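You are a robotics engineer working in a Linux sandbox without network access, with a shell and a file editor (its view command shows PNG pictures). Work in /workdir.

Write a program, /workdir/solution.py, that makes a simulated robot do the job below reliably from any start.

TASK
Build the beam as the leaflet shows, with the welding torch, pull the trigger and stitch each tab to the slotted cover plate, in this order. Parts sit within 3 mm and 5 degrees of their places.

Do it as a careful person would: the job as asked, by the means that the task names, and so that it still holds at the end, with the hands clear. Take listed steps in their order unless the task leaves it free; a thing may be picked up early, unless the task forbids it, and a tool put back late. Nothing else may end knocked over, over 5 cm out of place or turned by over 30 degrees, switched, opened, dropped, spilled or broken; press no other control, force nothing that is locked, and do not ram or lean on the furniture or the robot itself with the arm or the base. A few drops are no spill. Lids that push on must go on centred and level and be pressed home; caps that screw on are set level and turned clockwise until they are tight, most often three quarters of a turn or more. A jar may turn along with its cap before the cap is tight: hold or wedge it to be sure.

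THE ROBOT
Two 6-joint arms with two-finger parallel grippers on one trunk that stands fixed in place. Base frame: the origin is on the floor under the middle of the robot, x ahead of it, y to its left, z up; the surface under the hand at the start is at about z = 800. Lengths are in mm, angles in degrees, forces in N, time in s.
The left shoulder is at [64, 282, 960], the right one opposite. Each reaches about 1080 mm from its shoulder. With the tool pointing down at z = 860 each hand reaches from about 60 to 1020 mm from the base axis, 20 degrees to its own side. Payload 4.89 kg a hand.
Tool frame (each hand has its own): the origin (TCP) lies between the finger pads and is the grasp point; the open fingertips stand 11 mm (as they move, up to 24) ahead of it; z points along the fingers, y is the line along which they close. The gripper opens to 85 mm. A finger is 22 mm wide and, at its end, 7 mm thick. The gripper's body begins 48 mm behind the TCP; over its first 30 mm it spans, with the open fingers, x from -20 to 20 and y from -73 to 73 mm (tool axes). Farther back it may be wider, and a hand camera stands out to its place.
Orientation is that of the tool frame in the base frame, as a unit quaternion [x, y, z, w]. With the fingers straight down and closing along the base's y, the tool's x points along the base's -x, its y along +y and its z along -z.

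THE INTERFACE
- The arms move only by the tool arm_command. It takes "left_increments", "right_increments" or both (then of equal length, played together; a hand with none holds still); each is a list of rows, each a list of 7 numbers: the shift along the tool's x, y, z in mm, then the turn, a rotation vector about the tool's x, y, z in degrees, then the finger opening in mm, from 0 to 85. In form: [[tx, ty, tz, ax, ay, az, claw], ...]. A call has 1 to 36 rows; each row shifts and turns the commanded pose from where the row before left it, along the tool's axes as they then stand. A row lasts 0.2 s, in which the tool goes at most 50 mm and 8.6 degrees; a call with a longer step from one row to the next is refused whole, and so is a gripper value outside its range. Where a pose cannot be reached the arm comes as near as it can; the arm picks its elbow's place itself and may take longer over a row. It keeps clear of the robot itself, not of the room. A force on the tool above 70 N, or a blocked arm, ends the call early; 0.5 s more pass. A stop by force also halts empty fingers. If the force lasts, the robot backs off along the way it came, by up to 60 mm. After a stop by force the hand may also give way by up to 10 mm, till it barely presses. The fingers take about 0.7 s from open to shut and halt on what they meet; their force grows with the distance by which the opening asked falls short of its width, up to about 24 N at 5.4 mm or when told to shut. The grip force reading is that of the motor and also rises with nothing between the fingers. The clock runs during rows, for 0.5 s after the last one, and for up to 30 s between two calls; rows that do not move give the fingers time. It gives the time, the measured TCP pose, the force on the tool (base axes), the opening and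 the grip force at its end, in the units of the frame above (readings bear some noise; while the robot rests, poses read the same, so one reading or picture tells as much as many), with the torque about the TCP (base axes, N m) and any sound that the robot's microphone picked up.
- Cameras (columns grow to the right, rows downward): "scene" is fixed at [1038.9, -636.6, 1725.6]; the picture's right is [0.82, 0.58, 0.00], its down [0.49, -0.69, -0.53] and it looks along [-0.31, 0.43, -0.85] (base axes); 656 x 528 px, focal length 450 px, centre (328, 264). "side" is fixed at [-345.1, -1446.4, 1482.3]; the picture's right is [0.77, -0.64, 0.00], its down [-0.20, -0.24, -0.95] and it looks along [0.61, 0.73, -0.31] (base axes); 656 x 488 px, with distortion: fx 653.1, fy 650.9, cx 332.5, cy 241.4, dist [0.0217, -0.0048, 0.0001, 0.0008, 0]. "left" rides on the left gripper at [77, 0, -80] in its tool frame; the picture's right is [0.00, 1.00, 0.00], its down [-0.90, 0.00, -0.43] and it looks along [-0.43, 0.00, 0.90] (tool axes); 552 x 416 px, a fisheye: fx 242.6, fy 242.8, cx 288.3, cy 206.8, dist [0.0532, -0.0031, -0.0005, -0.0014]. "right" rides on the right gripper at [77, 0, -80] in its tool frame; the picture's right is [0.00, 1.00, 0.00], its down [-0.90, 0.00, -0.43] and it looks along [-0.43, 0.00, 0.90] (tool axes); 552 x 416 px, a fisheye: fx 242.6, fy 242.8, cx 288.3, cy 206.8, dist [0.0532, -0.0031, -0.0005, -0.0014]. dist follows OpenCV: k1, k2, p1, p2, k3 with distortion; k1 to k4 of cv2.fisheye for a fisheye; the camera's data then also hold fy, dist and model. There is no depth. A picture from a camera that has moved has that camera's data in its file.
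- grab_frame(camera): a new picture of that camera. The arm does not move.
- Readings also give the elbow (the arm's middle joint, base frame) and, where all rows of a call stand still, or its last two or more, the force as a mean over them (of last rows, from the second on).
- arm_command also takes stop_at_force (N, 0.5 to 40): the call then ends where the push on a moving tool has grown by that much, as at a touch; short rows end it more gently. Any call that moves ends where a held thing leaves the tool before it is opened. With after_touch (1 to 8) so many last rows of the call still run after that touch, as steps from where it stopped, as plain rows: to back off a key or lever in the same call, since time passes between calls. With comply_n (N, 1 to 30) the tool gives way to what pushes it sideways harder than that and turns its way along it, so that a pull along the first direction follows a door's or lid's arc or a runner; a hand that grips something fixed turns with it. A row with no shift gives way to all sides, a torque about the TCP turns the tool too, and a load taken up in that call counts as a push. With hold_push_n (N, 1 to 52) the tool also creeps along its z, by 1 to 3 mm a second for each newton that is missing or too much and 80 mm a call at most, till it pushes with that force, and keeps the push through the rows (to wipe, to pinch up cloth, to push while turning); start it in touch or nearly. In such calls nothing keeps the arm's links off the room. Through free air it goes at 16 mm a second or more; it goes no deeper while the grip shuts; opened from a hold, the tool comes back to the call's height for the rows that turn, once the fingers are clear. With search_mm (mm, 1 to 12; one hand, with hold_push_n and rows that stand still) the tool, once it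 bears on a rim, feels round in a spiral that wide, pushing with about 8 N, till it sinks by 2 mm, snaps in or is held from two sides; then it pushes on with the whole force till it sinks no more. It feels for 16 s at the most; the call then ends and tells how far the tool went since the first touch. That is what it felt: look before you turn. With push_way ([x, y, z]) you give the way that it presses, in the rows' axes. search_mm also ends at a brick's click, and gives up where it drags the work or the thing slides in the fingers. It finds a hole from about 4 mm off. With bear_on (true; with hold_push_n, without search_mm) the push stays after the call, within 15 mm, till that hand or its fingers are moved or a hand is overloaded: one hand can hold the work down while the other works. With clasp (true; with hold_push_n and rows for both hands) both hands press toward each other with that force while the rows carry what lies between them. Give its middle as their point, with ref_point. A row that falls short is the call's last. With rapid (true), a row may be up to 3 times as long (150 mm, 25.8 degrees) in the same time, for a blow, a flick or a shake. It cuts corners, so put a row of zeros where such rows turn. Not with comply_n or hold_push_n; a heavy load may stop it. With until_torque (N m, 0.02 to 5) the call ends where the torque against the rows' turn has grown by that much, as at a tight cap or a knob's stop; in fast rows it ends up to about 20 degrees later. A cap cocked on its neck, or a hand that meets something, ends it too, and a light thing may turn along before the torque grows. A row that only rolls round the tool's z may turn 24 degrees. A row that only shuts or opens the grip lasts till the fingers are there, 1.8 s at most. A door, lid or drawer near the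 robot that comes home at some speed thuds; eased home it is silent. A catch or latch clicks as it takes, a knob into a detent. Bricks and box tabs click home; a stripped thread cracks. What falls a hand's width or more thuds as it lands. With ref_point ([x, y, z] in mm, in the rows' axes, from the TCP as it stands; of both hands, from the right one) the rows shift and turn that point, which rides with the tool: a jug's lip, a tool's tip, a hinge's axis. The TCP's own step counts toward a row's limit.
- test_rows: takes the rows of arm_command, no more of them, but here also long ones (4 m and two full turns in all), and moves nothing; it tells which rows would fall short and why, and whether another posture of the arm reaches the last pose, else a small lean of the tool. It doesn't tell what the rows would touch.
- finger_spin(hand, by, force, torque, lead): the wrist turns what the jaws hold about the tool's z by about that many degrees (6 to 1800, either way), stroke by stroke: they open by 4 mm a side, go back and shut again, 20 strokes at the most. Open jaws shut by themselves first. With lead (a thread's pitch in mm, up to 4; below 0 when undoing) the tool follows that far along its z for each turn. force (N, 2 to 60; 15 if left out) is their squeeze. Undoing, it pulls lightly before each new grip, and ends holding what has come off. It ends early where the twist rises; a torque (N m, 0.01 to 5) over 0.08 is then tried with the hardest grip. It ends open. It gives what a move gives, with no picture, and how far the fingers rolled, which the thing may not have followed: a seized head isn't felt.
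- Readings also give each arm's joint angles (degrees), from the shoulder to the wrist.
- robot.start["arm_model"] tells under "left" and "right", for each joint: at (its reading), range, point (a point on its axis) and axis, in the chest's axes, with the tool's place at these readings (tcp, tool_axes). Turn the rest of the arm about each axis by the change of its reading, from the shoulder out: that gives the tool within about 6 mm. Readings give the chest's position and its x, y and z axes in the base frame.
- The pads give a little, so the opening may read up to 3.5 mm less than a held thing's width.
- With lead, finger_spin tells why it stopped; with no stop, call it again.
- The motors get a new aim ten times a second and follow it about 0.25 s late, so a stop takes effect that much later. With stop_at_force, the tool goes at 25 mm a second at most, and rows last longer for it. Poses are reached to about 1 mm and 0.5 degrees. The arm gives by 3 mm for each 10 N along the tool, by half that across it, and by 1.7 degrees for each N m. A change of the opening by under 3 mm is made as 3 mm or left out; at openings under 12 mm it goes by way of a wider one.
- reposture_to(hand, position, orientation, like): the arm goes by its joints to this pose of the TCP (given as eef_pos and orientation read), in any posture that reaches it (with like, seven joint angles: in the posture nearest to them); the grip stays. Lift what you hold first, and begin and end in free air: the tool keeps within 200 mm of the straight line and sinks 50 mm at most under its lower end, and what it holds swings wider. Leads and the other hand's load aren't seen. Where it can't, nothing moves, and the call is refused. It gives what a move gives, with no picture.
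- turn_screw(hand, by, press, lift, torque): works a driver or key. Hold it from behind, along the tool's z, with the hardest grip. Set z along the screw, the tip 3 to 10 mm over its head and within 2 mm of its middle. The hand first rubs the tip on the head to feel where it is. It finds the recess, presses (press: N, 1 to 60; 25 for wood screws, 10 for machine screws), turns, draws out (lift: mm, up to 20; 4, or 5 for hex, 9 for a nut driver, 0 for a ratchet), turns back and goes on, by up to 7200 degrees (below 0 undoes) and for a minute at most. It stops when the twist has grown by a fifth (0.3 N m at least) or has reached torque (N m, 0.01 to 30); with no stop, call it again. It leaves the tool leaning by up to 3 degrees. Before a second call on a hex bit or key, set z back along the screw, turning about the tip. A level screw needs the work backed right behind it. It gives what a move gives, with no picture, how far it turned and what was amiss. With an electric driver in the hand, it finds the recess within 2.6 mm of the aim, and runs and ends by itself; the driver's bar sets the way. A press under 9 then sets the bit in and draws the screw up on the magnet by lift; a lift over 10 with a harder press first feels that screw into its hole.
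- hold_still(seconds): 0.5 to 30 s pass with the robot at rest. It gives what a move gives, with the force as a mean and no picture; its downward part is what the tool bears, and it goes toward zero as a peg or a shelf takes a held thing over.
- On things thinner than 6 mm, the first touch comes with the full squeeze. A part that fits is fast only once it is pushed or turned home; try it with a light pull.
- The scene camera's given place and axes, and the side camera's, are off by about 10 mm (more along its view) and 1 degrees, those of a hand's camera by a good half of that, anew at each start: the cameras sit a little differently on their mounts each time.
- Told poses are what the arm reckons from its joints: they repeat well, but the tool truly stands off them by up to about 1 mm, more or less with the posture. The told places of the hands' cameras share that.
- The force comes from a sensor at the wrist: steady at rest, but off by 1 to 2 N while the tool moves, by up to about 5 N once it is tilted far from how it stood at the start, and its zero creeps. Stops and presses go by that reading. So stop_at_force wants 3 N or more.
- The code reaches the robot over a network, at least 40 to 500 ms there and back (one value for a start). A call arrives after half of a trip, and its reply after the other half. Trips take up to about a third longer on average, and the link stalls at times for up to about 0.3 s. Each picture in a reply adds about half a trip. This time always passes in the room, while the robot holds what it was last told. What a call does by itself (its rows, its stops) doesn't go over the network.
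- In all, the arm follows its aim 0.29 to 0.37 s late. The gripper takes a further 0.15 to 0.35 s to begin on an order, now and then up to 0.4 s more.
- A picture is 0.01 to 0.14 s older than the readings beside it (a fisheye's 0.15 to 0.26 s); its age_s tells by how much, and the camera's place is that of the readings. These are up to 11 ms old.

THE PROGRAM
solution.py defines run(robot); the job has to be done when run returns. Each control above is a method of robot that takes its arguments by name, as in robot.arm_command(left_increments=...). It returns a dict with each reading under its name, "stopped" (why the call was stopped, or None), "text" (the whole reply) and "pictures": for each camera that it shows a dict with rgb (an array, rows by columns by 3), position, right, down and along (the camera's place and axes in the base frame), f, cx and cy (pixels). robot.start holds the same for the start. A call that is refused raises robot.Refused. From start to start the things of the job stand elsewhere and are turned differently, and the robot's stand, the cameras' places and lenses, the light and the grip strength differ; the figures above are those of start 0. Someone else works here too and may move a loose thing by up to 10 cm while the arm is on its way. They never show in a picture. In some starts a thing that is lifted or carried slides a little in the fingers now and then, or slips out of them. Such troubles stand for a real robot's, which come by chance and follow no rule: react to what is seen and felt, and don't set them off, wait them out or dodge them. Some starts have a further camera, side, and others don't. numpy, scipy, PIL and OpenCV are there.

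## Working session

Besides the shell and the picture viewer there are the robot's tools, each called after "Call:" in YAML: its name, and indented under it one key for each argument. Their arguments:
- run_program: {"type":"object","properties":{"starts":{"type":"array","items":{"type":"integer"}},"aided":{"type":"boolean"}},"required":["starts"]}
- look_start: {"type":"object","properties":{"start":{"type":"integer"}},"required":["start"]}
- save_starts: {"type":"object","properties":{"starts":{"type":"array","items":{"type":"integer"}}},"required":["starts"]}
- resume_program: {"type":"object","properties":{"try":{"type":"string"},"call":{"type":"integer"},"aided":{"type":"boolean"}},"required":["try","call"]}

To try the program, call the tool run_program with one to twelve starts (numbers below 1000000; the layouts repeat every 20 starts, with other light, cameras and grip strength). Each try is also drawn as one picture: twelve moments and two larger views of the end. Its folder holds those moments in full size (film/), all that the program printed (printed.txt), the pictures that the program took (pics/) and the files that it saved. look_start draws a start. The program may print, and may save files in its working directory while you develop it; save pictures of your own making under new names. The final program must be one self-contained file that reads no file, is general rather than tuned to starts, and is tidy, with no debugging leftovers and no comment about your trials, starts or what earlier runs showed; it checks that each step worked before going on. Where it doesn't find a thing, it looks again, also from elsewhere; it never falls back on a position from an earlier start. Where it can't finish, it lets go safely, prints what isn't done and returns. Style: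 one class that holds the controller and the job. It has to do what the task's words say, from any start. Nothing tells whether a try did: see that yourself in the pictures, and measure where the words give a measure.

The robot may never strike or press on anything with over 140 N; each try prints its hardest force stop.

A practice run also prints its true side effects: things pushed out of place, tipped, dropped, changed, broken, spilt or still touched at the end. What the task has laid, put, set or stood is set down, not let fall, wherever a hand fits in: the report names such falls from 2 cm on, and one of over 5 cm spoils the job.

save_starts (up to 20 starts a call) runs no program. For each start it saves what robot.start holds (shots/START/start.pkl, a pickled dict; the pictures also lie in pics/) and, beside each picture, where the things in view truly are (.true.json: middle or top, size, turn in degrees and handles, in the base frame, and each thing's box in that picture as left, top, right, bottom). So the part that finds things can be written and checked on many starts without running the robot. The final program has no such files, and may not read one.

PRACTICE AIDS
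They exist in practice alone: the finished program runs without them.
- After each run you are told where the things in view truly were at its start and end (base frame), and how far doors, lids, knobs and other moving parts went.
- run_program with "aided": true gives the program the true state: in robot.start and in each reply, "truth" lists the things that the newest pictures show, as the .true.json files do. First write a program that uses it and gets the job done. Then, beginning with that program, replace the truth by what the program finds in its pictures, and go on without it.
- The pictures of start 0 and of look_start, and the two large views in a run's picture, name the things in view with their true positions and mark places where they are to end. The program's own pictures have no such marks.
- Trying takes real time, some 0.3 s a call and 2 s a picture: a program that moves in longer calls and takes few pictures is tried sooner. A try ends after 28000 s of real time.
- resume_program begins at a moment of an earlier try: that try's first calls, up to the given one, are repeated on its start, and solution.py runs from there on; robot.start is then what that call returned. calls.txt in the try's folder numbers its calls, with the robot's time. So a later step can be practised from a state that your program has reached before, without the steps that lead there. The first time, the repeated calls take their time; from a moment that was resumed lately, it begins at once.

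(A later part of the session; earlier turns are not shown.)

```bash
cd /workdir && python - <<'E'
import cv2,numpy as np,glob
fs=[glob.glob(f'runs/111_start151/pics/{n}_left.png')[0] for n in ('197','212','221')]
cv2.imwrite('pics/a.png',np.hstack([cv2.imread(f) for f in fs]))
E
sed -n 197,212p runs/111_start151/calls.txt | tr '\n' ';'; echo; grep -n "#" solution.py | grep -v -- "-----" | cut -c1-170; awk 'length>120' solution.py | wc -l; grep -c "^class " solution.py
```

```text
197 358.3 s arm_command;198 360.6 s arm_command;199 361.9 s arm_command;200 363.4 s arm_command;201 366.9 s arm_command;202 367.0 s grab_frame;203 368.9 s arm_command;204 369.0 s grab_frame;205 370.7 s arm_command;206 372.0 s arm_command;207 373.3 s arm_command;208 374.6 s arm_command;209 378.2 s arm_command;210 380.6 s arm_command;211 382.1 s arm_command;212 383.4 s arm_command;
128:# Each thing's x runs along its length, and its origin is in the middle of its underside.
146:# The torch's x runs along its handle, and its y points to the trigger. The nozzle's origin is the wire's tip.
162:STRIKE, FINISH = 13., -9.5  # across the plate: just beyond one end of a slot, and at the other end of its tab
163:WELDING = vec(-8, 47, 18)  # the torch's yaw, pitch and roll
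164:WIRE_SLOPE = 41.  # much flatter, and the nozzle's rim would touch before the wire
170:CAMERA_OFFSET = vec(0, -35.1, -105.3)  # CAMERA_AT along the camera's own axes
173:LOOKOUTS = {'jig': (650, -100), 'board': (650, 170), 'torch': (740, -350)}  # where the hand begins to look for each
174:BARE_TABLE = vec(60, 175, 0)  # in the jig's frame
175:# Where the fingers can hold a fallen part: its axis along which they shut, its width there, and spots (x, z) on it.
180:UPRIGHT = .75  # the cosine of the most that a part may lean to be gripped from above
616:                    share -= .01 * rank + 8 / (len(self.outline(view, things, fitted)[0]) + 1)  # few edges prove little
876:        if width > 8:  # the fingertips move ahead as they shut, so a miss must not shut them all the way
1012:                caught = entered and push > 3.5  # it stands between its stops, and has only slid down in the fingers
1043:            by_welder = goal[1, 3] > self.board[1, 3] + 50  # where the left forearm has no room to come low
0
2
```

View /workdir/pics/a.png

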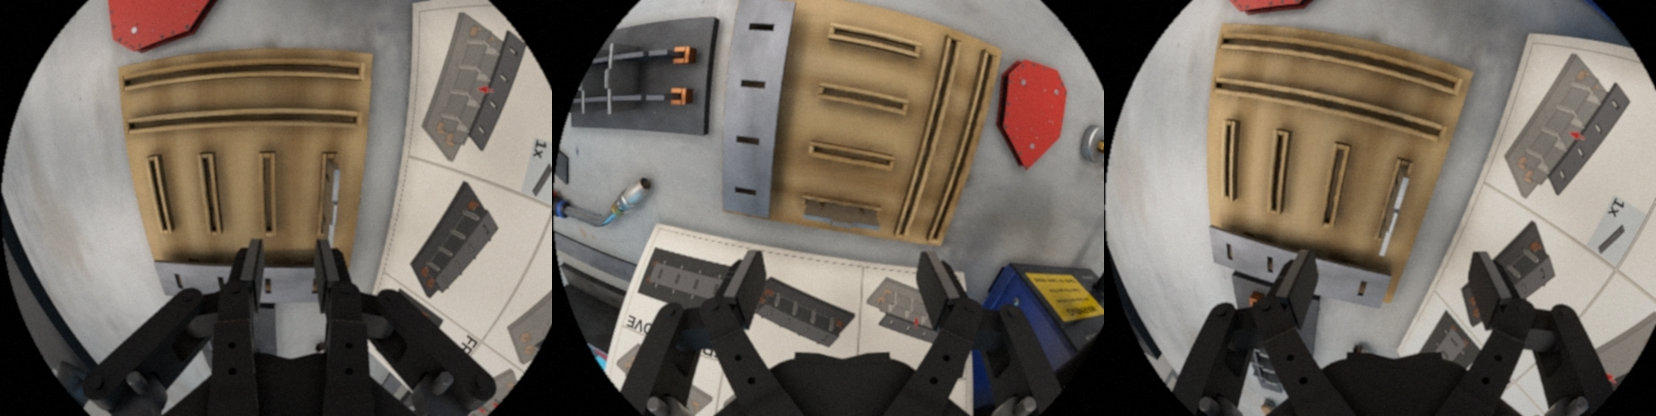

